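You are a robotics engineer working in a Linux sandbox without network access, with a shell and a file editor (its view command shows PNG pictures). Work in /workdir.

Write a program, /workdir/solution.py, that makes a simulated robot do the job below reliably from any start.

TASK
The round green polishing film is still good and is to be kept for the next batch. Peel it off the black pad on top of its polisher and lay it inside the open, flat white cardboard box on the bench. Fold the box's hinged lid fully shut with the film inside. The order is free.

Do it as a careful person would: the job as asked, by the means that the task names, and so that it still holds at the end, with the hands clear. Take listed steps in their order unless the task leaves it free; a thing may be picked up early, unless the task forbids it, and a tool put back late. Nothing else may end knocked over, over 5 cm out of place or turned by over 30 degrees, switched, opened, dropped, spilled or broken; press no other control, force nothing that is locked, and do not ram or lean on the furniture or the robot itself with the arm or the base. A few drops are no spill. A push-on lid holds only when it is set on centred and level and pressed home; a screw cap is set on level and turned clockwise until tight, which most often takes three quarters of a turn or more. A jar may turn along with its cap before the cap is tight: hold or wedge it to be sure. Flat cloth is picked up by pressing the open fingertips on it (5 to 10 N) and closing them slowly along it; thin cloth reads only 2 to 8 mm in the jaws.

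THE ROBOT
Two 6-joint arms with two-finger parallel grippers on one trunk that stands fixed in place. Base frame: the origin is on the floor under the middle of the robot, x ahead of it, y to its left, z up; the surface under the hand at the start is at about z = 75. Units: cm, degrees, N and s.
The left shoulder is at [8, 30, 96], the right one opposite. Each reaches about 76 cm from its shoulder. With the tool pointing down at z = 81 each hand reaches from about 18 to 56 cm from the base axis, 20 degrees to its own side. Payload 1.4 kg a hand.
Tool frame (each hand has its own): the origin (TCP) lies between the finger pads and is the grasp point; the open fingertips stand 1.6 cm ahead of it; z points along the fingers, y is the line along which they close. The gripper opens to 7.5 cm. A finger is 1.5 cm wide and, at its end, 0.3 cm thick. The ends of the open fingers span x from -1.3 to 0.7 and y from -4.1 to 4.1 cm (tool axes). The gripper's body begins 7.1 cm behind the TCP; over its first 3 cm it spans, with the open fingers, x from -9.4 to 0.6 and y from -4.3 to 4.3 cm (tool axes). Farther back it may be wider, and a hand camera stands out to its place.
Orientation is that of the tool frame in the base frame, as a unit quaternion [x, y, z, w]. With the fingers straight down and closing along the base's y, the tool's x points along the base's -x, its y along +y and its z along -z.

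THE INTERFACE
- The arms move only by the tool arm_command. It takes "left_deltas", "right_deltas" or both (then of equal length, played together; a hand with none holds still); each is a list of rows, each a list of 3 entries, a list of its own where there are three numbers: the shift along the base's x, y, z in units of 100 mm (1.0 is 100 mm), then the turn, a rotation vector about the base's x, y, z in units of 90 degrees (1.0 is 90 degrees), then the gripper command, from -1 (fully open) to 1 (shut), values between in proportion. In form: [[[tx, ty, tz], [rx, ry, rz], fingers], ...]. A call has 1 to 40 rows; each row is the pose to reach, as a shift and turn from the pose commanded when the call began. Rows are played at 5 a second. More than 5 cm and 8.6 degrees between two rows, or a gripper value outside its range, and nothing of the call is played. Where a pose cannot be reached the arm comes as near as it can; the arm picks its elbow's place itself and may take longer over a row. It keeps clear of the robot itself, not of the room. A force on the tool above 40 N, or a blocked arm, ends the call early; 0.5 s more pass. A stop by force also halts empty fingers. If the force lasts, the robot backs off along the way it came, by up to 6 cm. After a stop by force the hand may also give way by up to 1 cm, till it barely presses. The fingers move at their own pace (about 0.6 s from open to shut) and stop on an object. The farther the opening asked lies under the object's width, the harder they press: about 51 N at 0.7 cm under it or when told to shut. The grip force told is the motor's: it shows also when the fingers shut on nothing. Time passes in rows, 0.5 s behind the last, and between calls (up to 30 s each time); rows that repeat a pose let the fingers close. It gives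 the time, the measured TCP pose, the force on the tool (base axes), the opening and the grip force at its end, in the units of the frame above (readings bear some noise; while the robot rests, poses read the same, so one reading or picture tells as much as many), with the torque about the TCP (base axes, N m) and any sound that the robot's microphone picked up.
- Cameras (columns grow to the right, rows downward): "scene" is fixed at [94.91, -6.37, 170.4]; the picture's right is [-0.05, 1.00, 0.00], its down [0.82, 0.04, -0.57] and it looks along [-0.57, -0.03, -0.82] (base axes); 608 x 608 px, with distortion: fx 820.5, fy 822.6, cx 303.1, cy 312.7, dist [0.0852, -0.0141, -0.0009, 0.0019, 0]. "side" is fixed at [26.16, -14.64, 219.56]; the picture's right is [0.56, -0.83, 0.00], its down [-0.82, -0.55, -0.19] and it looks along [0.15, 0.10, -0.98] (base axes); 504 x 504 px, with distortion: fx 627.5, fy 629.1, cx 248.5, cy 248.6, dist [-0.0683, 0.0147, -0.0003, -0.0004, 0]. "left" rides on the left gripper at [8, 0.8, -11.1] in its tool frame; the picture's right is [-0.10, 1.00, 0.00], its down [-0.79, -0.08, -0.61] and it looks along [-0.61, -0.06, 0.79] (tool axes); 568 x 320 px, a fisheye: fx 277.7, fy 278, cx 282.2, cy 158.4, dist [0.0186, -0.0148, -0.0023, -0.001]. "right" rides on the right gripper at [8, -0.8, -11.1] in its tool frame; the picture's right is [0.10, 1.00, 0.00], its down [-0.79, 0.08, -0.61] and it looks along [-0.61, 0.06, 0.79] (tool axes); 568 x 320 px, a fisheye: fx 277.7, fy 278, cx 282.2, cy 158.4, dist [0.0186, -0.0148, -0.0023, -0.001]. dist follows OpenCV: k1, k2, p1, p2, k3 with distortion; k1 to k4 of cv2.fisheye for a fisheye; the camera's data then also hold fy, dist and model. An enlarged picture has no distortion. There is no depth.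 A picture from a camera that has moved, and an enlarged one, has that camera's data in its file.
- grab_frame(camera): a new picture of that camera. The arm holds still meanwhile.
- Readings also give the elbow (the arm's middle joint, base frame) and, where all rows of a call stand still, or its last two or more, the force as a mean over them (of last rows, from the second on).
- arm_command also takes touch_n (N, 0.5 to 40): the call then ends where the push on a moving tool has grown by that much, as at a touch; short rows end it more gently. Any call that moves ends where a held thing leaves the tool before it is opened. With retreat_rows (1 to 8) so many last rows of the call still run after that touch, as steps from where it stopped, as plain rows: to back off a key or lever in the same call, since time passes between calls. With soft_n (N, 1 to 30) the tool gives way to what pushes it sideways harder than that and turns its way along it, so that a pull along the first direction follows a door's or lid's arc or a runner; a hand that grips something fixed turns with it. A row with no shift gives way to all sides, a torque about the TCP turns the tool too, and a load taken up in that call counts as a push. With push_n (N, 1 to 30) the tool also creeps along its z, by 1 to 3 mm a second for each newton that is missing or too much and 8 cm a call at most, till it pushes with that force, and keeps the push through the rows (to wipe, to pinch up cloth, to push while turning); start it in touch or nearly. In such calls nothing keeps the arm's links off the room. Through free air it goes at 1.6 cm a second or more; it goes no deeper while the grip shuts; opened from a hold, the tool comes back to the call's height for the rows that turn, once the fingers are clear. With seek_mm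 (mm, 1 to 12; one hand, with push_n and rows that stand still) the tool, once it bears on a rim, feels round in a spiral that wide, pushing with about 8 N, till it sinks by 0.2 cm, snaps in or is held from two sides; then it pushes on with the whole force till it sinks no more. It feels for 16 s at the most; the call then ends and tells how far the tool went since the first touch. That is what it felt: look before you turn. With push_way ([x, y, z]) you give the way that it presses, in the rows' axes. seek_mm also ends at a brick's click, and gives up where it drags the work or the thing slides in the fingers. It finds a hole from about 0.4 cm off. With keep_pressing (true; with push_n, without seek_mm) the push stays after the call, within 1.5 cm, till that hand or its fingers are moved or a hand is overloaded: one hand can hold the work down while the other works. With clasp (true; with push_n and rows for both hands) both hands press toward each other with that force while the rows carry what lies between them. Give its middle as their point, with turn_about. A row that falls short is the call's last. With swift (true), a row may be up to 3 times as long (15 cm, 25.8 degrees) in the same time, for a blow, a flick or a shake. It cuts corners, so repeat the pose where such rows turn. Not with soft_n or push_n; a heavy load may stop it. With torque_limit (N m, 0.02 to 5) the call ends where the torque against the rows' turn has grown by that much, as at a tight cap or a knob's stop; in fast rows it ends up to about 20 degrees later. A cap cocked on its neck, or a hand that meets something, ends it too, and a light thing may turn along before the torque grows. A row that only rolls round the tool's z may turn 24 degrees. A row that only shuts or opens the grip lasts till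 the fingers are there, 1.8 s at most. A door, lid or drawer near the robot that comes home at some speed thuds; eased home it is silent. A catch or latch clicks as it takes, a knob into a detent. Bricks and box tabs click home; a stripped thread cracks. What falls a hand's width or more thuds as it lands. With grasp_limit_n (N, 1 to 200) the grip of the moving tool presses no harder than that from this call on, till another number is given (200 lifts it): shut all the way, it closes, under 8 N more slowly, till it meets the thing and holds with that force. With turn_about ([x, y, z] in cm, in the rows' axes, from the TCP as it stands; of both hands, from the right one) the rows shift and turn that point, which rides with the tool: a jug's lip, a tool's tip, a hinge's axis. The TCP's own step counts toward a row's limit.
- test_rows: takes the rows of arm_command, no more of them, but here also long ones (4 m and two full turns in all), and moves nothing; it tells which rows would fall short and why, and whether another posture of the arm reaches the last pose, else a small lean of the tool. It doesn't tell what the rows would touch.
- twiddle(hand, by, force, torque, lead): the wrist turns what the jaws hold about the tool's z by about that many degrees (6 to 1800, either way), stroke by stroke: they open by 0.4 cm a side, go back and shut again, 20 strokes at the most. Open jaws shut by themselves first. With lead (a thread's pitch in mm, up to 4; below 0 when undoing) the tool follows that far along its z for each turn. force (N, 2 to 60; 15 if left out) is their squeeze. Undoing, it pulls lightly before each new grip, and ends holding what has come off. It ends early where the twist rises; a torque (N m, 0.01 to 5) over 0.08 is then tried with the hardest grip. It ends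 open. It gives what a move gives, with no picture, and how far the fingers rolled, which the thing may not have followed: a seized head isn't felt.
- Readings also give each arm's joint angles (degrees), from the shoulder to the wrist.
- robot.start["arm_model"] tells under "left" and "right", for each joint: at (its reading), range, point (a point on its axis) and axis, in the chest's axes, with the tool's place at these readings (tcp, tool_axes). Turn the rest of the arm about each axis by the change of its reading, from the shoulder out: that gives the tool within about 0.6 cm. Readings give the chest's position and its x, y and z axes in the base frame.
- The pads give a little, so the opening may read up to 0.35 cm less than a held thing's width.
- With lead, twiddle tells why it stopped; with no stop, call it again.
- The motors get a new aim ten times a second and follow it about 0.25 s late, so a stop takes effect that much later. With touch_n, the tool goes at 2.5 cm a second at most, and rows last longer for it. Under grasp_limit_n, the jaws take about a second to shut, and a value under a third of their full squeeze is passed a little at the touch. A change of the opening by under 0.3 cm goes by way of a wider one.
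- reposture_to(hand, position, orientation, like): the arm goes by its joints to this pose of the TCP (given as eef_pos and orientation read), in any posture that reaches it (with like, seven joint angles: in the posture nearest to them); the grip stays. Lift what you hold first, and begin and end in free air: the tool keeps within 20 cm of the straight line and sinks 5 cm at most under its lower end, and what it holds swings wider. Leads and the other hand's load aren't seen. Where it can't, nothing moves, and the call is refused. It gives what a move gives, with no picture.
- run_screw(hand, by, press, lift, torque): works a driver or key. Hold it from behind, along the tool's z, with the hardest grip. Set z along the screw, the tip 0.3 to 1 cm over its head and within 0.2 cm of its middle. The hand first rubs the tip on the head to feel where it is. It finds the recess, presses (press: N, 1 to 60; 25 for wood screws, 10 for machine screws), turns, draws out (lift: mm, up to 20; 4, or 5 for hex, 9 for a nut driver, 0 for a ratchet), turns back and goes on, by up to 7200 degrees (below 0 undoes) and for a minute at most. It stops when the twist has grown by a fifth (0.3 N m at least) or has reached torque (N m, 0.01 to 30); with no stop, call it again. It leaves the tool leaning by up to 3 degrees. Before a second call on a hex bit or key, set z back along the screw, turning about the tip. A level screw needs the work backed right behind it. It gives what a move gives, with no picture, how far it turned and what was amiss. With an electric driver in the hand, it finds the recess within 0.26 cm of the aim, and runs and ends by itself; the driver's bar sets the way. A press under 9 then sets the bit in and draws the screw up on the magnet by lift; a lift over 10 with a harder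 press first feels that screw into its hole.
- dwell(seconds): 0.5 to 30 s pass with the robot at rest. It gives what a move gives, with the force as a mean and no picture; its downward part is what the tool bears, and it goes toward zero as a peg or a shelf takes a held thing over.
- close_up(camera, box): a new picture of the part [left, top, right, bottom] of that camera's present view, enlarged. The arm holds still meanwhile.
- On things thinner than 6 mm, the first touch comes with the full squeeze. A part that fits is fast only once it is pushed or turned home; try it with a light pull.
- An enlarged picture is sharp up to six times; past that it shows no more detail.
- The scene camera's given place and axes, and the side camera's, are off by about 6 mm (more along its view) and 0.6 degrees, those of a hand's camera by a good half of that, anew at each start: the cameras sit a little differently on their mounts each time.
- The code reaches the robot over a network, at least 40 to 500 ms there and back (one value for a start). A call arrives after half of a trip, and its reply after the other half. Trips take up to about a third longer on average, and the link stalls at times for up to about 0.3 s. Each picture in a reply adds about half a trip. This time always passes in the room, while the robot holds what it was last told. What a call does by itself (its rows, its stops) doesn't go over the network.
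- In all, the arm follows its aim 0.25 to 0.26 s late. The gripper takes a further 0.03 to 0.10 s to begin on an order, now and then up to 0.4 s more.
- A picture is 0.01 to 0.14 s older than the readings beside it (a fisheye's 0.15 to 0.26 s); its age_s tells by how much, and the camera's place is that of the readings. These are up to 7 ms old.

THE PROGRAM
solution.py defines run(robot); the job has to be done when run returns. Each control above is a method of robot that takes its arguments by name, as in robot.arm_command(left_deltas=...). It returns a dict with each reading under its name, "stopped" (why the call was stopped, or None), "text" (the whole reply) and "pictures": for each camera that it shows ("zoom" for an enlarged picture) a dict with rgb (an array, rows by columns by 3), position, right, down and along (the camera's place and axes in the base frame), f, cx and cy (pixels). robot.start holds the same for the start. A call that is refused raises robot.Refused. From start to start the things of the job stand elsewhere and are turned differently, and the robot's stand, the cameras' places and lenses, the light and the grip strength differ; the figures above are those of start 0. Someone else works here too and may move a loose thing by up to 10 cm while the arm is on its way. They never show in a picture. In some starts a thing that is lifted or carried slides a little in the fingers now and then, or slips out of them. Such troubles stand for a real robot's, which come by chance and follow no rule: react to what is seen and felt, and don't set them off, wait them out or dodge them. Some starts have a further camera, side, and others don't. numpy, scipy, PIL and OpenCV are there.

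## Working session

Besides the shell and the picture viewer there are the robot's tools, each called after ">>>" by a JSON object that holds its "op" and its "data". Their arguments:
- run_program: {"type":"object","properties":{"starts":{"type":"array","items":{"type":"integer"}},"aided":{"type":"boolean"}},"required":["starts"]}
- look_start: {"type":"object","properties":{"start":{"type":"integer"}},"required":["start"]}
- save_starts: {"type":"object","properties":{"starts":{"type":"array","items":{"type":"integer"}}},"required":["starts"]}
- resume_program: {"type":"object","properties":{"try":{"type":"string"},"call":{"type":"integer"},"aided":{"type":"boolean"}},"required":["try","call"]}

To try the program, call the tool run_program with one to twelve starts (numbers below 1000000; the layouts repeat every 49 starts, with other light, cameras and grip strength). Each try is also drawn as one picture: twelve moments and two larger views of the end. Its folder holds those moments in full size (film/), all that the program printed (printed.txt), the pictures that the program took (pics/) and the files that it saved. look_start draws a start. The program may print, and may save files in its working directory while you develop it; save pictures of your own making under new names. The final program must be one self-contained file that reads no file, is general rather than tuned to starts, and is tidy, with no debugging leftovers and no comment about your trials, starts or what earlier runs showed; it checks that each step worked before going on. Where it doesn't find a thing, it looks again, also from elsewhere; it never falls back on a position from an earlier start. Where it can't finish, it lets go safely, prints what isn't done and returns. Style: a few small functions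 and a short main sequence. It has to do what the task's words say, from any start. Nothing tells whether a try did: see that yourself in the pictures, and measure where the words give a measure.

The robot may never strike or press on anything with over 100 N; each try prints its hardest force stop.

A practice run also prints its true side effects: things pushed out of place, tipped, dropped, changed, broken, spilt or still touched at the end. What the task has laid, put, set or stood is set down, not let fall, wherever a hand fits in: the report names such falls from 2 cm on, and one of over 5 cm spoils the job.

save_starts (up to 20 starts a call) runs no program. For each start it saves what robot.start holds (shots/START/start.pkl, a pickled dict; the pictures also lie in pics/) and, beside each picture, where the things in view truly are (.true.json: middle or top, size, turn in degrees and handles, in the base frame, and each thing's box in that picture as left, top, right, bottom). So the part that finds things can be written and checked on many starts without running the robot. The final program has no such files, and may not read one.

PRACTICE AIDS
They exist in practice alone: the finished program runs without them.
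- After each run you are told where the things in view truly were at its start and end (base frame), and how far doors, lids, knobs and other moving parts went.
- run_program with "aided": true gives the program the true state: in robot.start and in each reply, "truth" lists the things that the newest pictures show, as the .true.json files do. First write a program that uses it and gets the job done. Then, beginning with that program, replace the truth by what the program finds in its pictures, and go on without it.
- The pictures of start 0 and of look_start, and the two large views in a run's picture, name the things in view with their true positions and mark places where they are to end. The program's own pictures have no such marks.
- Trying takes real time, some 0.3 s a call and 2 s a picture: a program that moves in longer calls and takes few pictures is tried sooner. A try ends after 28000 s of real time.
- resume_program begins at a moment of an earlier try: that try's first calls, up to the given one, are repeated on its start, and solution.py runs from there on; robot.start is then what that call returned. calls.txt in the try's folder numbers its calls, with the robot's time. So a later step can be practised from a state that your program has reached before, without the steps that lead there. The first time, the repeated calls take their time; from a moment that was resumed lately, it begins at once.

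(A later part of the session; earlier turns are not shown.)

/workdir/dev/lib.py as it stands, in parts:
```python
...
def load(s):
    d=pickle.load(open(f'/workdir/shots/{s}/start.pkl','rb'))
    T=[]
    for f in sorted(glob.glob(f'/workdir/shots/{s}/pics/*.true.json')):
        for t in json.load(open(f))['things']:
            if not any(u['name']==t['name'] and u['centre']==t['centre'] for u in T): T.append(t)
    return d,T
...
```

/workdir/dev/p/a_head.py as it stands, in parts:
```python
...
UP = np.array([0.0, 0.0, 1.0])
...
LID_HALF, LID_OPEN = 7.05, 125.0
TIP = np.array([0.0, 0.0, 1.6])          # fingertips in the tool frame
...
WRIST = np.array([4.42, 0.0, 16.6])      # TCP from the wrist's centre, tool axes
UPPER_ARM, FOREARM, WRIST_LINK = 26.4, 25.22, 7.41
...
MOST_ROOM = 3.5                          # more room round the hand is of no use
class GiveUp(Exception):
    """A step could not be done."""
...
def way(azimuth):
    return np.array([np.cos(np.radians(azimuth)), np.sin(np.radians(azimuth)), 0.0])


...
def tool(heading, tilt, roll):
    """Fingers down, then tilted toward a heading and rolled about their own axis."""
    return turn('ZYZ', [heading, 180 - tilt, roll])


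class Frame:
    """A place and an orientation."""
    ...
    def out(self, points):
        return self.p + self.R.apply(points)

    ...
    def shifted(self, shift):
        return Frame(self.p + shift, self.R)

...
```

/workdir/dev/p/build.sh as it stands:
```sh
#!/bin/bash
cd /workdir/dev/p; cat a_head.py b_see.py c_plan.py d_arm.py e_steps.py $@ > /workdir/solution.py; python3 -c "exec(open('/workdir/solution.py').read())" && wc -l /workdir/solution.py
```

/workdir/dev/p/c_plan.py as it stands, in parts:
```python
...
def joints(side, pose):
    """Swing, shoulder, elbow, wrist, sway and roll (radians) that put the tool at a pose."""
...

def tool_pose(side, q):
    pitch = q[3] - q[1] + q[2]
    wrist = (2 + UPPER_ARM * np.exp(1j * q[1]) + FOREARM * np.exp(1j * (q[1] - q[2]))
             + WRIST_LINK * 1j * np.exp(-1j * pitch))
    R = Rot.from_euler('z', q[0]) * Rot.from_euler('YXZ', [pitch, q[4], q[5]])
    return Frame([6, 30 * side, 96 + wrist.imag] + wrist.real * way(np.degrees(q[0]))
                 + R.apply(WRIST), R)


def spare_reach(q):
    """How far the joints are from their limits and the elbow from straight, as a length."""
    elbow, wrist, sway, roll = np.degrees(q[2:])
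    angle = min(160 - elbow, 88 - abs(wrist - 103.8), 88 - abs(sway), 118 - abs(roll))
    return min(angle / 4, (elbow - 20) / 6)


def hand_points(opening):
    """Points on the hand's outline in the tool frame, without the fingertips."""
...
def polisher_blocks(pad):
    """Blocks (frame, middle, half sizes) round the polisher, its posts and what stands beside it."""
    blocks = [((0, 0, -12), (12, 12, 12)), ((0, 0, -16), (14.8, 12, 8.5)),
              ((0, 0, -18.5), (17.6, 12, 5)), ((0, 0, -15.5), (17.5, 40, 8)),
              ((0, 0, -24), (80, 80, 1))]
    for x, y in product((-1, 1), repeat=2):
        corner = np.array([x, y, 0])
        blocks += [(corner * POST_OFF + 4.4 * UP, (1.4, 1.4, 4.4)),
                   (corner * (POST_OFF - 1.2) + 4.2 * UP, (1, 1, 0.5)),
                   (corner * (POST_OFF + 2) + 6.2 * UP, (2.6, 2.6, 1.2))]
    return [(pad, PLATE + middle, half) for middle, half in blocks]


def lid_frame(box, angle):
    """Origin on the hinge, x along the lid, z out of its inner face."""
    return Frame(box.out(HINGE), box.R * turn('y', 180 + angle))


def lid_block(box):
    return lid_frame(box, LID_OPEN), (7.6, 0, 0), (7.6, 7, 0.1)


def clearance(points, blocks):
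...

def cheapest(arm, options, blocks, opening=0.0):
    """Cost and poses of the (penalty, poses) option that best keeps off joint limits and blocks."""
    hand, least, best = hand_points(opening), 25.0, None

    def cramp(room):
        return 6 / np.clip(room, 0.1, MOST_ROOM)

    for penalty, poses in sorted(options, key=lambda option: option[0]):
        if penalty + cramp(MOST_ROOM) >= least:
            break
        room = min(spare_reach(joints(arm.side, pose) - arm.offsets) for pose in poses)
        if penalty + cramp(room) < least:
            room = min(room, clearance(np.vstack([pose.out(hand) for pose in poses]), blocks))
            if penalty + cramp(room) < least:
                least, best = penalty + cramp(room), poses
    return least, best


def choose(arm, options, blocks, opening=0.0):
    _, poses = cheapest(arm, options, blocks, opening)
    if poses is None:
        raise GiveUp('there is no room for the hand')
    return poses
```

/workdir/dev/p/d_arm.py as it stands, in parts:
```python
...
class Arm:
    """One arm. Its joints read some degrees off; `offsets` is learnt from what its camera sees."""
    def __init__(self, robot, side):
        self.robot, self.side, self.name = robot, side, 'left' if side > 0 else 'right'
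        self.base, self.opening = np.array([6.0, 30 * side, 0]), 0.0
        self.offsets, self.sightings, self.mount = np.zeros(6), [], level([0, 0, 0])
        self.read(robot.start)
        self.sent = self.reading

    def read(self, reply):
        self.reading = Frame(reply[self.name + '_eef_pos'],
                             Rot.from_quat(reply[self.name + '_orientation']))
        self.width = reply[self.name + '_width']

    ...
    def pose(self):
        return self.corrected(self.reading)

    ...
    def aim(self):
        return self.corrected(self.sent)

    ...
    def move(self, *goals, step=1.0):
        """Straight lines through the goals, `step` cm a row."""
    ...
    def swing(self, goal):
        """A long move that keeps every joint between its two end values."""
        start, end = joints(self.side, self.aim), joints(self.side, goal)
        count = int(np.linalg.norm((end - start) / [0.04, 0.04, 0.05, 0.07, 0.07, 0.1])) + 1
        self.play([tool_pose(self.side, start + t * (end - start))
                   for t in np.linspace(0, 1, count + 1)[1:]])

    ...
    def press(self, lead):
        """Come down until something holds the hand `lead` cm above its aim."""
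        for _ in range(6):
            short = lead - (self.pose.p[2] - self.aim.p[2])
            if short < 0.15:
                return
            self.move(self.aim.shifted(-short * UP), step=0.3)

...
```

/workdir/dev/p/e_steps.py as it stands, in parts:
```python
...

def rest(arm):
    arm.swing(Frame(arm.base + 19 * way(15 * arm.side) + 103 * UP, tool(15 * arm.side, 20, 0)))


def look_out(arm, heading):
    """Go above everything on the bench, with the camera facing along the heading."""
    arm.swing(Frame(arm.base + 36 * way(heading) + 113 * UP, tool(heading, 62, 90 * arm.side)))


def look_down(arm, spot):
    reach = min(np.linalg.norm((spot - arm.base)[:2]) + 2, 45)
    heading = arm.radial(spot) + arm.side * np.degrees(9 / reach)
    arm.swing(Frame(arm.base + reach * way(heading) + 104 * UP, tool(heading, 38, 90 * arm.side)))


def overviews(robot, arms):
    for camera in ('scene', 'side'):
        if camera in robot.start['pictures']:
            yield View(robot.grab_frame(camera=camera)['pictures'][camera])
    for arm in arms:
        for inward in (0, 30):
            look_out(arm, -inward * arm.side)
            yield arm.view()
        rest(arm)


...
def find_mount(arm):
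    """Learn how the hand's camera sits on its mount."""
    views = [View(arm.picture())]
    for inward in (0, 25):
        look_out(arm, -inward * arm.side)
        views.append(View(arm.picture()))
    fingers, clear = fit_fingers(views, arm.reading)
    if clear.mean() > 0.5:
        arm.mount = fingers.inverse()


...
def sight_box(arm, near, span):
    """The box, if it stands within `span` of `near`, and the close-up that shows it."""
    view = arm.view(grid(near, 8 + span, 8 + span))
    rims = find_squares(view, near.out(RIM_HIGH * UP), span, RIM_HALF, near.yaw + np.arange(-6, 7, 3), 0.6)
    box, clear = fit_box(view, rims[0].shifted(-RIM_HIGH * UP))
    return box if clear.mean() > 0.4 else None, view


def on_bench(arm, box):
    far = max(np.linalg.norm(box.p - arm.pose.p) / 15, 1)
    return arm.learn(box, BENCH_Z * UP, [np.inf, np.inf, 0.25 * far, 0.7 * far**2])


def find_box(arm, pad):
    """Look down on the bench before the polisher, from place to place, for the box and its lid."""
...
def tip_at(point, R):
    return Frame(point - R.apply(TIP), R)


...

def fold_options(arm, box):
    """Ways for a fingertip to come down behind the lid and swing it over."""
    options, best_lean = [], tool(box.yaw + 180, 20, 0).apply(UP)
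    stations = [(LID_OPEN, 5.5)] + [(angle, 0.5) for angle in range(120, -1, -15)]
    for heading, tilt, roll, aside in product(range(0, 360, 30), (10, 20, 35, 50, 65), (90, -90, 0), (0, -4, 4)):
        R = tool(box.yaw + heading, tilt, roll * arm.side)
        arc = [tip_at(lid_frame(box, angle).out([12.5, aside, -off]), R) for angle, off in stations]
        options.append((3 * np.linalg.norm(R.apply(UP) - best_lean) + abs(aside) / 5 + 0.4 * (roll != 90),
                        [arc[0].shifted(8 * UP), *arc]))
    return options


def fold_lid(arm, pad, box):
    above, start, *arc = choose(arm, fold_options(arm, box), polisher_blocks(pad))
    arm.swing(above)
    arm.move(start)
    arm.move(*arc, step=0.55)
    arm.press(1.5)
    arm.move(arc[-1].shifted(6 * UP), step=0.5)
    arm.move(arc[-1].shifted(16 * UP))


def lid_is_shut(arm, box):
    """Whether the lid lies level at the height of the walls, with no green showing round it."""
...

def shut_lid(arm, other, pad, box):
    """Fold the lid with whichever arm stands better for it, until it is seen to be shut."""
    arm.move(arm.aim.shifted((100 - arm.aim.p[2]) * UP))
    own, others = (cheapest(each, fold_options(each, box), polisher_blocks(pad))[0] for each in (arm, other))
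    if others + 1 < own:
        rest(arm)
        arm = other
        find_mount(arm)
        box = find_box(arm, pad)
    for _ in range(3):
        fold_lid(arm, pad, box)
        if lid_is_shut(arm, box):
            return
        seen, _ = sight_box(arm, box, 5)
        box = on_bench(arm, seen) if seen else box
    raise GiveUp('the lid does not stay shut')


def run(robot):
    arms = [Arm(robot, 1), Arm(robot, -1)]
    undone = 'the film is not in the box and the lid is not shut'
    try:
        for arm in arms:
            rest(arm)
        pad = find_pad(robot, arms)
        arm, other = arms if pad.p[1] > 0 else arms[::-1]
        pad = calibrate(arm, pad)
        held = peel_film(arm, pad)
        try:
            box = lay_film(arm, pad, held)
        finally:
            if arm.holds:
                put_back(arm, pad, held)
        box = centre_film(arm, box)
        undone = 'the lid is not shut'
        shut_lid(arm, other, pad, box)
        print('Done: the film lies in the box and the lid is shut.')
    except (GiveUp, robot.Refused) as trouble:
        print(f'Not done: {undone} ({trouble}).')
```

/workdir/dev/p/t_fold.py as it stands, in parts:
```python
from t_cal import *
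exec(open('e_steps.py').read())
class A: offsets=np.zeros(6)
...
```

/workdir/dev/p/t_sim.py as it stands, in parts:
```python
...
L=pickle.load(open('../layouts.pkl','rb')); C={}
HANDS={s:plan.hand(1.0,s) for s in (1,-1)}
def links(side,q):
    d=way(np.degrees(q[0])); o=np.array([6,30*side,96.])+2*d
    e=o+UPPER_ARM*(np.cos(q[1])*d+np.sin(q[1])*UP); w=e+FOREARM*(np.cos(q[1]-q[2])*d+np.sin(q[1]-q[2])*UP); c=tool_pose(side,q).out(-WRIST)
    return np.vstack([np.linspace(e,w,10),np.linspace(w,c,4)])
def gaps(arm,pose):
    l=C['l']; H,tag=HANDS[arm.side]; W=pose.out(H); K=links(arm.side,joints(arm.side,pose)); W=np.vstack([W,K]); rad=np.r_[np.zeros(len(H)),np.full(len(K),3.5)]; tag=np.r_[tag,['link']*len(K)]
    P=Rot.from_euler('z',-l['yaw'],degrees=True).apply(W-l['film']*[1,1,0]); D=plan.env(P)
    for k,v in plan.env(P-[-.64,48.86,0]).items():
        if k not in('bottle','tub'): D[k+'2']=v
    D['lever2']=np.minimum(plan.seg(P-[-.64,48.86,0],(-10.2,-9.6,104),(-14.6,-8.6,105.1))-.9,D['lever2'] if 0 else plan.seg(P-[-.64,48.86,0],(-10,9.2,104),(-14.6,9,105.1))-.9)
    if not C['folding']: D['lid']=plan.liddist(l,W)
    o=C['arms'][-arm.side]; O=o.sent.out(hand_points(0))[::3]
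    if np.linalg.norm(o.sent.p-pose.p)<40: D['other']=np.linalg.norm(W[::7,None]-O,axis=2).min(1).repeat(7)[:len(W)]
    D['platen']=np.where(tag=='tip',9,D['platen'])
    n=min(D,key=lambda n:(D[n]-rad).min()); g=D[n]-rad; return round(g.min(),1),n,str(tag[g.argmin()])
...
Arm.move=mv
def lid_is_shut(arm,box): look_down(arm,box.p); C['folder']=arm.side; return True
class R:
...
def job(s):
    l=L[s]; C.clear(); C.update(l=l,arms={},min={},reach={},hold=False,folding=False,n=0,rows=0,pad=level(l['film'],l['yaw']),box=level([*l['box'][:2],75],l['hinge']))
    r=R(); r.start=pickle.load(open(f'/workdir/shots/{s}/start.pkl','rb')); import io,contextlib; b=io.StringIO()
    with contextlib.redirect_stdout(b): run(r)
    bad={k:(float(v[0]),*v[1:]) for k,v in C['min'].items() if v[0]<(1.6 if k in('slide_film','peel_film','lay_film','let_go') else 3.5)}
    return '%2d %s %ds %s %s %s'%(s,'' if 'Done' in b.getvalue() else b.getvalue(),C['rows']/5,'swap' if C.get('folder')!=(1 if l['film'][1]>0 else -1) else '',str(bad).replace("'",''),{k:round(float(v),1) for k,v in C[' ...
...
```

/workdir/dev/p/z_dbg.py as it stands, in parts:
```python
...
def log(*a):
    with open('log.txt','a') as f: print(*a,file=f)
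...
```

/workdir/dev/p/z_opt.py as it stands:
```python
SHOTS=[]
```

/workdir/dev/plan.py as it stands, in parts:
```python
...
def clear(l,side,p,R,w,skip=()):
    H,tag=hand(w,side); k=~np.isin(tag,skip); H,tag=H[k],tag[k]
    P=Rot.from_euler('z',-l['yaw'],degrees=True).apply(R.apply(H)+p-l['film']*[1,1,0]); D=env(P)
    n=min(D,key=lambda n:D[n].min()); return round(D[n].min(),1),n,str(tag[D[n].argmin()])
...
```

View /workdir/dev/m.png

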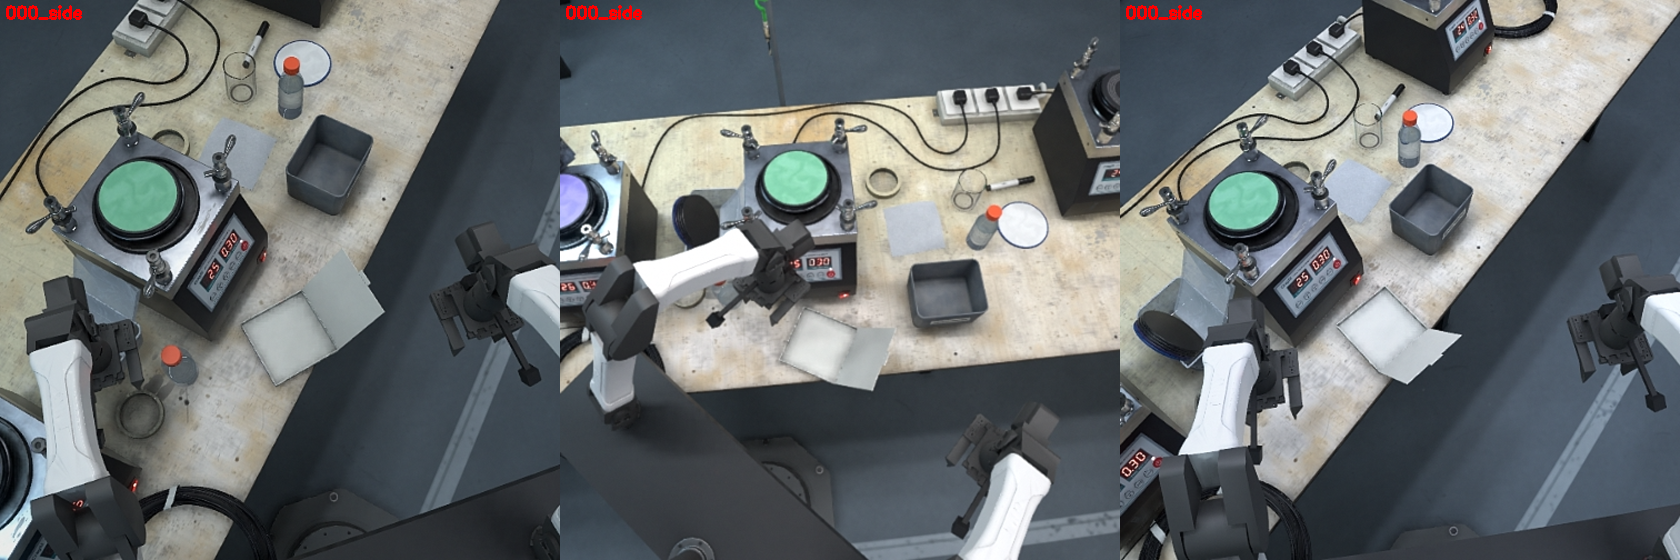

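```bash
cd /workdir/dev/p; python3 - <<'P'
s=open('c_plan.py').read()
old=s[s.index("def tool_pose("):s.index("def spare_reach(")]
new='''def links(side, q):
    """Where the elbow, the forearm's end and the wrist's centre are."""
    ends = np.cumsum([2 + UPPER_ARM * np.exp(1j * q[1]), FOREARM * np.exp(1j * (q[1] - q[2])),
                      WRIST_LINK * 1j * np.exp(-1j * (q[3] - q[1] + q[2]))])
    return [6, 30 * side, 96] + np.outer(ends.real, way(np.degrees(q[0]))) + np.outer(ends.imag, UP)


def tool_pose(side, q):
    R = Rot.from_euler('z', q[0]) * Rot.from_euler('YXZ', [q[3] - q[1] + q[2], q[4], q[5]])
    return Frame(links(side, q)[2] + R.apply(WRIST), R)


'''
s=s.replace(old,new)
s=s.replace("""              ((0, 0, -24), (80, 80, 1))]""","""              ((0, 48.9, -3.2), (13, 13, 12)), ((0, 0, -24), (80, 80, 1))]""")
old=s[s.index("def cheapest("):s.index("def choose(")]
new='''def cramp(room):
    return 6 / np.clip(room, 0.1, MOST_ROOM)


def cheapest(arm, options, blocks, opening=0.0):
    """Cost and poses of the (penalty, poses) option that best keeps off joint limits and blocks."""
    hand, least, best = hand_points(opening), 25.0, None
    for penalty, poses in sorted(options, key=lambda option: option[0]):
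        if penalty + cramp(MOST_ROOM) >= least:
            break
        postures = [joints(arm.side, pose) for pose in poses]
        room = min(spare_reach(q - arm.offsets) for q in postures)
        if penalty + cramp(room) < least:
            forearms = [np.linspace(*links(arm.side, q)[:2], 8) - 3.5 * UP for q in postures]
            room = min(room, clearance(np.vstack([pose.out(hand) for pose in poses] + forearms), blocks))
            if penalty + cramp(room) < least:
                least, best = penalty + cramp(room), poses
    return least, best


'''
s=s.replace(old,new)
open('c_plan.py','w').write(s)

s=open('e_steps.py').read()
old=s[s.index("def rest("):s.index("def look_out(")]
new='''def rest(arm):
    arm.swing(Frame(arm.base + 18 * way(5 * arm.side) + 105 * UP, tool(5 * arm.side, 25, 0)))


def withdraw(arm):
    """Leave the start pose, which may be close to a machine: up, back and inward."""
    arm.move(arm.aim.shifted([-2, -2 * arm.side, 3]),
             Frame([24, 22 * arm.side, 98], tool(0, 10, 0)), step=2)
    rest(arm)


'''
s=s.replace(old,new)
s=s.replace("        for arm in arms:\n            rest(arm)\n","        for arm in arms:\n            withdraw(arm)\n")
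s=s.replace("for inward in (0, 25):","for inward in (35, 15):").replace("for inward in (0, 30):","for inward in (15, 40):")
old=s[s.index("def fold_options("):s.index("def lid_is_shut(")]
new='''def fold_options(arm, box):
    """Ways for a fingertip to come down behind the lid, swing it over and rise again."""
    options, hand, best_lean = [], hand_points(0), tool(box.yaw + 180, 20, 0).apply(UP)
    stations = [(LID_OPEN, 5.5)] + [(angle, 0.5) for angle in range(120, -1, -15)]
    for heading, tilt, roll, aside in product(range(0, 360, 30), (10, 20, 35, 50, 65), (90, -90, 0), (0, -4, 4)):
        R = tool(box.yaw + heading, tilt, roll * arm.side)
        arc = [tip_at(lid_frame(box, angle).out([12.3, aside, -off]), R) for angle, off in stations]
        penalty = (3 * np.linalg.norm(R.apply(UP) - best_lean) + abs(aside) / 5 + 0.4 * (roll != 90)
                   + cramp(clearance(arc[0].out(hand), [lid_block(box)])))
        options.append((penalty, [arc[0].shifted(9 * UP), *arc, arc[-1].shifted(7 * UP)]))
    return options


def fold_lid(arm, pad, box):
    above, start, *arc, clear = choose(arm, fold_options(arm, box), polisher_blocks(pad))
    arm.swing(above)
    arm.move(start)
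    arm.move(*arc, step=0.55)
    arm.press(1.5)
    arm.move(clear, step=0.5)


'''
s=s.replace(old,new)
old=s[s.index("def shut_lid("):s.index("def run(")]
new='''def shut_lid(arm, other, pad, box):
    """Fold the lid with whichever arm stands better for it, until it is seen to be shut."""
    arm.move(arm.aim.shifted(6 * UP))
    look_down(arm, box.p)
    own, others = (cheapest(each, fold_options(each, box), polisher_blocks(pad))[0] for each in (arm, other))
    if others + 1 < own:
        rest(arm)
        arm = other
        find_mount(arm)
        look_down(arm, box.p)
    for tried in range(3):
        seen, _ = sight_box(arm, box, 5)
        if seen:
            box = on_bench(arm, seen)
        elif not tried:
            box = find_box(arm, pad)
        fold_lid(arm, pad, box)
        if lid_is_shut(arm, box):
            return
    raise GiveUp('the lid does not stay shut')


'''
s=s.replace(old,new)
open('e_steps.py','w').write(s)
s=open('t_sim.py').read()
s=s.replace("def links(side,q):","def links2(side,q):").replace("K=links(arm","K=links2(arm")
open('t_sim.py','w').write(s)
P
time python3 t_sim.py "range(49)"
```

```text
 0  160s swap {fold_lid: (2.0, lid, tip)} 
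 1  154s swap {withdraw: (2.8, tub, tip), fold_lid: (2.1, lid, tip)} 
 2  137s  {fold_lid: (2.1, lid, tip)} 
 3  160s swap {fold_lid: (2.0, lid, tip)} 
 4  160s swap {fold_lid: (2.0, lid, tip)} 
 5  161s swap {fold_lid: (1.1, tub, tip)} {'slide_film': 2.2}
 6  137s  {fold_lid: (2.1, lid, tip)} 
 7  157s swap {withdraw: (2.8, tub, tip), fold_lid: (1.7, tub, finger)} 
 8  137s  {fold_lid: (2.1, lid, tip)} 
 9  130s  {fold_lid: (2.1, lid, tip)} 
10  165s swap {withdraw: (2.3, body, body), fold_lid: (2.0, lid, tip)} 
11  160s swap {fold_lid: (2.0, lid, tip)} 
12  140s  {fold_lid: (2.4, lid, tip)} 
13  141s  {fold_lid: (2.1, lid, tip)} {'slide_film': 2.2, 'lay_film': 2.5, 'shut_lid': 2.5}
14  137s  {fold_lid: (2.1, lid, tip)} 
15  164s swap {fold_lid: (1.9, bottle, body)} {'fold_lid': 2.3}
16  173s swap {fold_lid: (2.0, lid, tip)} {'peel_film': 2.0}
17  132s  {withdraw: (0.1, lid, tip), fold_lid: (2.1, lid, tip)} 
18  161s swap {fold_lid: (2.0, lid, tip)} 
19  177s swap {withdraw: (2.8, tub, tip), look_at_pad<slide_film: (3.3, post, finger), slide_film: (1.5, platen, finger), fold_lid: (2.2, lid, tip)} 
20  140s  {fold_lid: (2.2, lid, tip)} 
21  160s swap {withdraw: (2.8, tub, tip), fold_lid: (2.2, lid, tip)} 
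22  134s  {fold_lid: (2.1, lid, tip)} 
23  165s swap {withdraw: (2.8, tub, tip), fold_lid: (-1.3, tub, tip)} 
24  174s swap {withdraw: (2.3, body2, cam), fold_lid: (2.1, lid, tip)} {'withdraw': 2.3, 'slide_film': 2.0}
25  160s swap {fold_lid: (2.0, lid, tip)} 
26  161s swap {fold_lid: (2.2, lid, tip)} 
27  161s swap {withdraw: (2.8, tub, tip), fold_lid: (2.2, lid, tip)} 
28  138s  {withdraw: (2.2, lid, tip), fold_lid: (2.2, lid, tip)} {'slide_film': 2.2}
29  138s  {withdraw: (2.8, tub, tip), fold_lid: (2.1, lid, tip)} 
30  144s  {fold_lid: (2.0, lid, tip)} 
31  155s swap {fold_lid: (2.2, lid, finger)} 
32  134s  {fold_lid: (2.1, lid, tip)} 
33  137s  {fold_lid: (2.1, lid, tip)} 
34  158s swap {fold_lid: (2.2, lid, tip)} 
35  155s swap {fold_lid: (2.0, lid, tip)} 
36  141s  {fold_lid: (2.0, lid, tip)} {'slide_film': 2.2}
37  158s swap {fold_lid: (2.2, lid, finger)} {'slide_film': 2.2}
38  138s  {fold_lid: (2.1, lid, tip)} 
39  141s  {fold_lid: (2.0, lid, tip)} 
40  142s  {fold_lid: (2.1, lid, tip)} 
41  139s  {fold_lid: (2.0, lid, tip)} {'slide_film': 2.2}
42  137s  {fold_lid: (2.0, lid, tip)} 
43  161s swap {fold_lid: (2.2, lid, tip)} {'slide_film': 2.2}
44  136s  {fold_lid: (2.4, lid, tip)} 
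45  134s  {withdraw: (1.3, lid, tip), fold_lid: (2.2, lid, tip)} 
46  157s  {look_at_pad<slide_film: (3.1, post, finger), slide_film: (1.5, platen, finger), peel_film: (1.5, post, tip), fold_lid: (2.2, lid, tip)} 
47  154s swap {withdraw: (2.9, tub, tip), fold_lid: (-1.3, tub, tip)} 
48  153s swap {withdraw: (2.9, tub, tip), fold_lid: (2.0, lid, tip)} 
real	2m53.291s
user	5m34.416s
sys	0m0.703s
```

```bash
cd /workdir/dev/p; python3 - <<'P'
s=open('c_plan.py').read()
s=s.replace("""              ((0, 48.9, -3.2), (13, 13, 12)), ((0, 0, -24), (80, 80, 1))]""","""              ((-20, -31, -18.5), (7, 8.5, 5)), ((0, 48.9, -3.2), (13, 13, 12)),
              ((0, 0, -24), (80, 80, 1))]""")
open('c_plan.py','w').write(s)
s=open('e_steps.py').read()
old=s[s.index("def fold_options("):s.index("def lid_is_shut(")]
new='''def fold_options(arm, pad, box):
    """Ways for a fingertip to come down behind the lid, swing it over and rise again."""
    hand, blocks = np.vstack([hand_points(0), TIP]), polisher_blocks(pad) + [lid_block(box)]
    options, best_lean = [], tool(box.yaw + 180, 20, 0).apply(UP)
    for heading, tilt, roll, aside in product(range(0, 360, 30), (10, 20, 35, 50, 65), (90, -90, 0), (0, -4, 4)):
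        R = tool(box.yaw + heading, tilt, roll * arm.side)
        arc = [tip_at(lid_frame(box, angle).out([12, aside, -0.5]), R) for angle in range(120, -1, -15)]
        start = arc[0].shifted(5 * way(box.yaw))
        penalty = (3 * np.linalg.norm(R.apply(UP) - best_lean) + abs(aside) / 5 + 0.4 * (roll != 90)
                   + cramp(clearance(start.out(hand), blocks)))
        options.append((penalty, [start.shifted(7 * UP), start, *arc, arc[-1].shifted(7 * UP)]))
    return options


def fold_lid(arm, pad, box):
    above, start, *arc, clear = choose(arm, fold_options(arm, pad, box), polisher_blocks(pad))
    arm.swing(above)
    arm.move(start)
    arm.move(*arc, step=0.55)
    arm.press(1.5)
    arm.move(clear, step=0.5)


'''
s=s.replace(old,new).replace("fold_options(each, box)","fold_options(each, pad, box)")
s=s.replace("arm.aim.shifted([-2, -2 * arm.side, 3])","arm.aim.shifted([-1, -arm.side, 5])").replace("[24, 22 * arm.side, 98]","[24, 22 * arm.side, 100]")
open('e_steps.py','w').write(s)
P
sed -i "s/else 3.5)}/else 2.5 if k=='fold_lid' else 3.5)}/; s/if not C\['folding'\]: D\['lid'\]/if not C['folding'] or 0: D['lid']/" t_sim.py
time python3 t_sim.py "[1,5,7,10,15,17,19,23,24,28,45,47,48,16,46]"
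```

```text
 1  150s swap {fold_lid: (1.4, lid, tip)} 
 5  156s swap {fold_lid: (1.4, lid, tip)} {'slide_film': 2.2}
 7  150s swap {fold_lid: (1.4, lid, tip)} 
10  164s swap {withdraw: (1.9, body, body), fold_lid: (2.0, lid, tip)} 
15  156s swap {fold_lid: (1.5, lid, tip)} 
17  131s  {withdraw: (0.5, lid, tip), fold_lid: (2.0, lid, tip)} 
19  176s swap {look_at_pad<slide_film: (3.3, post, finger), slide_film: (1.5, platen, finger), fold_lid: (2.0, lid, tip)} 
23  157s swap {fold_lid: (1.4, lid, tip)} 
24  174s swap {withdraw: (2.5, body2, cam), fold_lid: (1.9, lid, tip)} {'withdraw': 0.2, 'slide_film': 2.0}
28  133s  {withdraw: (2.4, lid, tip), fold_lid: (1.4, lid, tip)} {'slide_film': 2.2}
45  129s  {withdraw: (2.3, lid, tip), fold_lid: (1.4, lid, tip)} 
47  146s swap {fold_lid: (1.4, lid, tip)} 
48  150s swap {fold_lid: (1.9, lid, tip)} 
16  148s  {fold_lid: (1.9, lid, tip)} {'peel_film': 2.0}
46  157s  {look_at_pad<slide_film: (3.1, post, finger), slide_film: (1.5, platen, finger), peel_film: (1.5, post, tip), fold_lid: (2.0, lid, tip)} 
real	1m4.317s
user	1m58.403s
sys	0m0.363s
```

```bash
cd /workdir/dev/p; sed -i 's/start = arc\[0\].shifted(5 \* way(box.yaw))/start = arc[0].shifted(5.5 * way(box.yaw))/; s/\[start.shifted(7 \* UP), start, \*arc/[start.shifted(7 * UP + 2 * way(box.yaw)), start, *arc/' e_steps.py; cat > t_wd.py <<'P'
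import t_sim; from t_sim import *
def one(a):
    (d,tilt,P,t2),s=a; l=L[s]; C.clear(); C.update(l=l,arms={},min={},reach={},hold=False,folding=False,n=0,rows=0)
    r=R(); r.start=pickle.load(open(f'/workdir/shots/{s}/start.pkl','rb')); arms=[Arm(r,1),Arm(r,-1)]; g0=min(gaps(a,a.aim) for a in arms)
    for arm in arms:
        arm.move(Frame(arm.aim.p+np.array(d)*[1,arm.side,1],tool(0,tilt,0)),Frame(np.array(P)*[1,arm.side,1],tool(0,t2,0)),step=1); rest(arm)
    g=min(C['min'].values()); return (float(g[0]),s,float(g0[0]),g[1],g[2],round(float(min(C['reach'].values())),1))
with mp.Pool(2) as p:
    for par in [((-1,0,5),5,(24,22,100),10),((-1.5,0,5),10,(24,22,102),15),((-2,0,6),10,(24,20,104),20),((-1,0,4),5,(24,24,104),20)]:
        o=p.map(one,[(par,s) for s in (10,17,24,28,45,9,35,48,16,46,22,19,7)]); print(par,sorted(o)[:5],min(x[-1] for x in o))
P
python3 t_wd.py
```

```text
((-1, 0, 5), 5, (24, 22, 100), 10) [(0.0, 17, 0.0, 'lid', 'tip', 3.4), (1.6, 10, 1.4, 'body', 'body', 3.4), (1.8, 24, 1.6, 'body2', 'cam', 2.6), (2.0, 28, 1.3, 'lid', 'tip', 3.4), (2.4, 45, 1.8, 'lid', 'tip', 3.4)] 2.6
((-1.5, 0, 5), 10, (24, 22, 102), 15) [(0.0, 17, 0.0, 'lid', 'tip', 3.3), (1.7, 10, 1.4, 'body', 'body', 3.3), (1.7, 24, 1.6, 'body2', 'cam', 3.2), (2.1, 28, 1.3, 'lid', 'tip', 3.3), (2.4, 45, 1.8, 'lid', 'tip', 3.3)] 3.2
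((-2, 0, 6), 10, (24, 20, 104), 20) [(-0.0, 17, 0.0, 'lid', 'tip', 3.0), (1.7, 10, 1.4, 'body', 'body', 3.0), (1.7, 24, 1.6, 'body2', 'cam', 3.0), (2.1, 28, 1.3, 'lid', 'tip', 3.0), (2.4, 45, 1.8, 'lid', 'tip', 3.0)] 3.0
((-1, 0, 4), 5, (24, 24, 104), 20) [(0.0, 17, 0.0, 'lid', 'tip', 3.0), (1.6, 10, 1.4, 'body', 'body', 3.0), (1.7, 24, 1.6, 'body2', 'cam', 2.9), (2.0, 28, 1.3, 'lid', 'tip', 3.0), (2.4, 45, 1.8, 'lid', 'tip', 3.0)] 2.9
```

```bash
cd /workdir/dev/p; python3 - <<'P'
s=open('e_steps.py').read()
old=s[s.index("def withdraw("):s.index("def look_out(")]
new='''def withdraw(arm):
    """Leave the start pose, which may be close to things: up, then back and inward."""
    arm.move(Frame(arm.aim.p + [-1.5, 0, 5], tool(0, 10, 0)))
    arm.opening = 0
    arm.move(Frame([24, 22 * arm.side, 102], tool(0, 15, 0)), step=2)
    rest(arm)


'''
s=s.replace(old,new)
open('e_steps.py','w').write(s)
s=open('d_arm.py').read()
s=s.replace("np.array([6.0, 30 * side, 0]), 0.0","np.array([6.0, 30 * side, 0]), 7.5")
open('d_arm.py','w').write(s)
P
./build.sh z_dbg.py z_opt.py; cat > ../sum.py <<'P'
import sys,re,glob,os
for d in sorted(glob.glob('/workdir/runs/%s*'%sys.argv[1])):
    if not os.path.exists(d+'/log.txt'): continue
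    T=open(d+'/log.txt').read().split('\n'); P=open(d+'/printed.txt').read().strip()
    box=[re.search(r'box \[(.*?)\] yaw (\S+)',l) for l in T]; box=[(tuple(map(float,m[1].split(',')))[:2],m[2]) for m in box if m]
    fb=[float(re.search(r'clear (\S+)',l)[1]) for l in T if 'fit_box ->' in l]
    strokes=sum('sight_film ->' in l for l in T); off=[re.search(r'> (\[[^\]]*\])( TRUE|$| $)',l) for l in T if 'film_offset ->' in l]
    lid=[re.search(r'tilt (\[.*?\])> clear (\S+)',l).groups() for l in T if 'fit_shut_lid ->' in l]
    ch=[re.search(r'pen (\S+) reach (\S+) clear (\S+) heading (\S+) tilt (\S+)',l) for l in T if 'choose' in l]
    end=[l for l in T if l.startswith('END')]; cl=[(float(m[2]),m[1]) for m in (re.search(r'#\d+ (\w+):.* cl (\S+) el',l) for l in T) if m]
    arms=''.join(dict.fromkeys(re.findall(r'(?:slide_film|fold_lid):\d+\+? ([lr])',' '.join(T))))
    print(d.split('/')[-1],arms,P[:60],'| sights',strokes,'boxclear',min(fb or [0]),len(fb),'off',[o and o[1] for o in off],'lid',lid,'cl',min(cl or [0]),'plans',['%s/%s/t%s'%(m[2],m[3],m[5]) for m in ch],'box',box and [box[0],box[-1]],end and re.sub(r'box \[.*hinge \S+','',end[0][9:]),'!!' if any('!!' in l and 'thud' not in l for l in T) else '')
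P
```

```text
926 /workdir/solution.py
```

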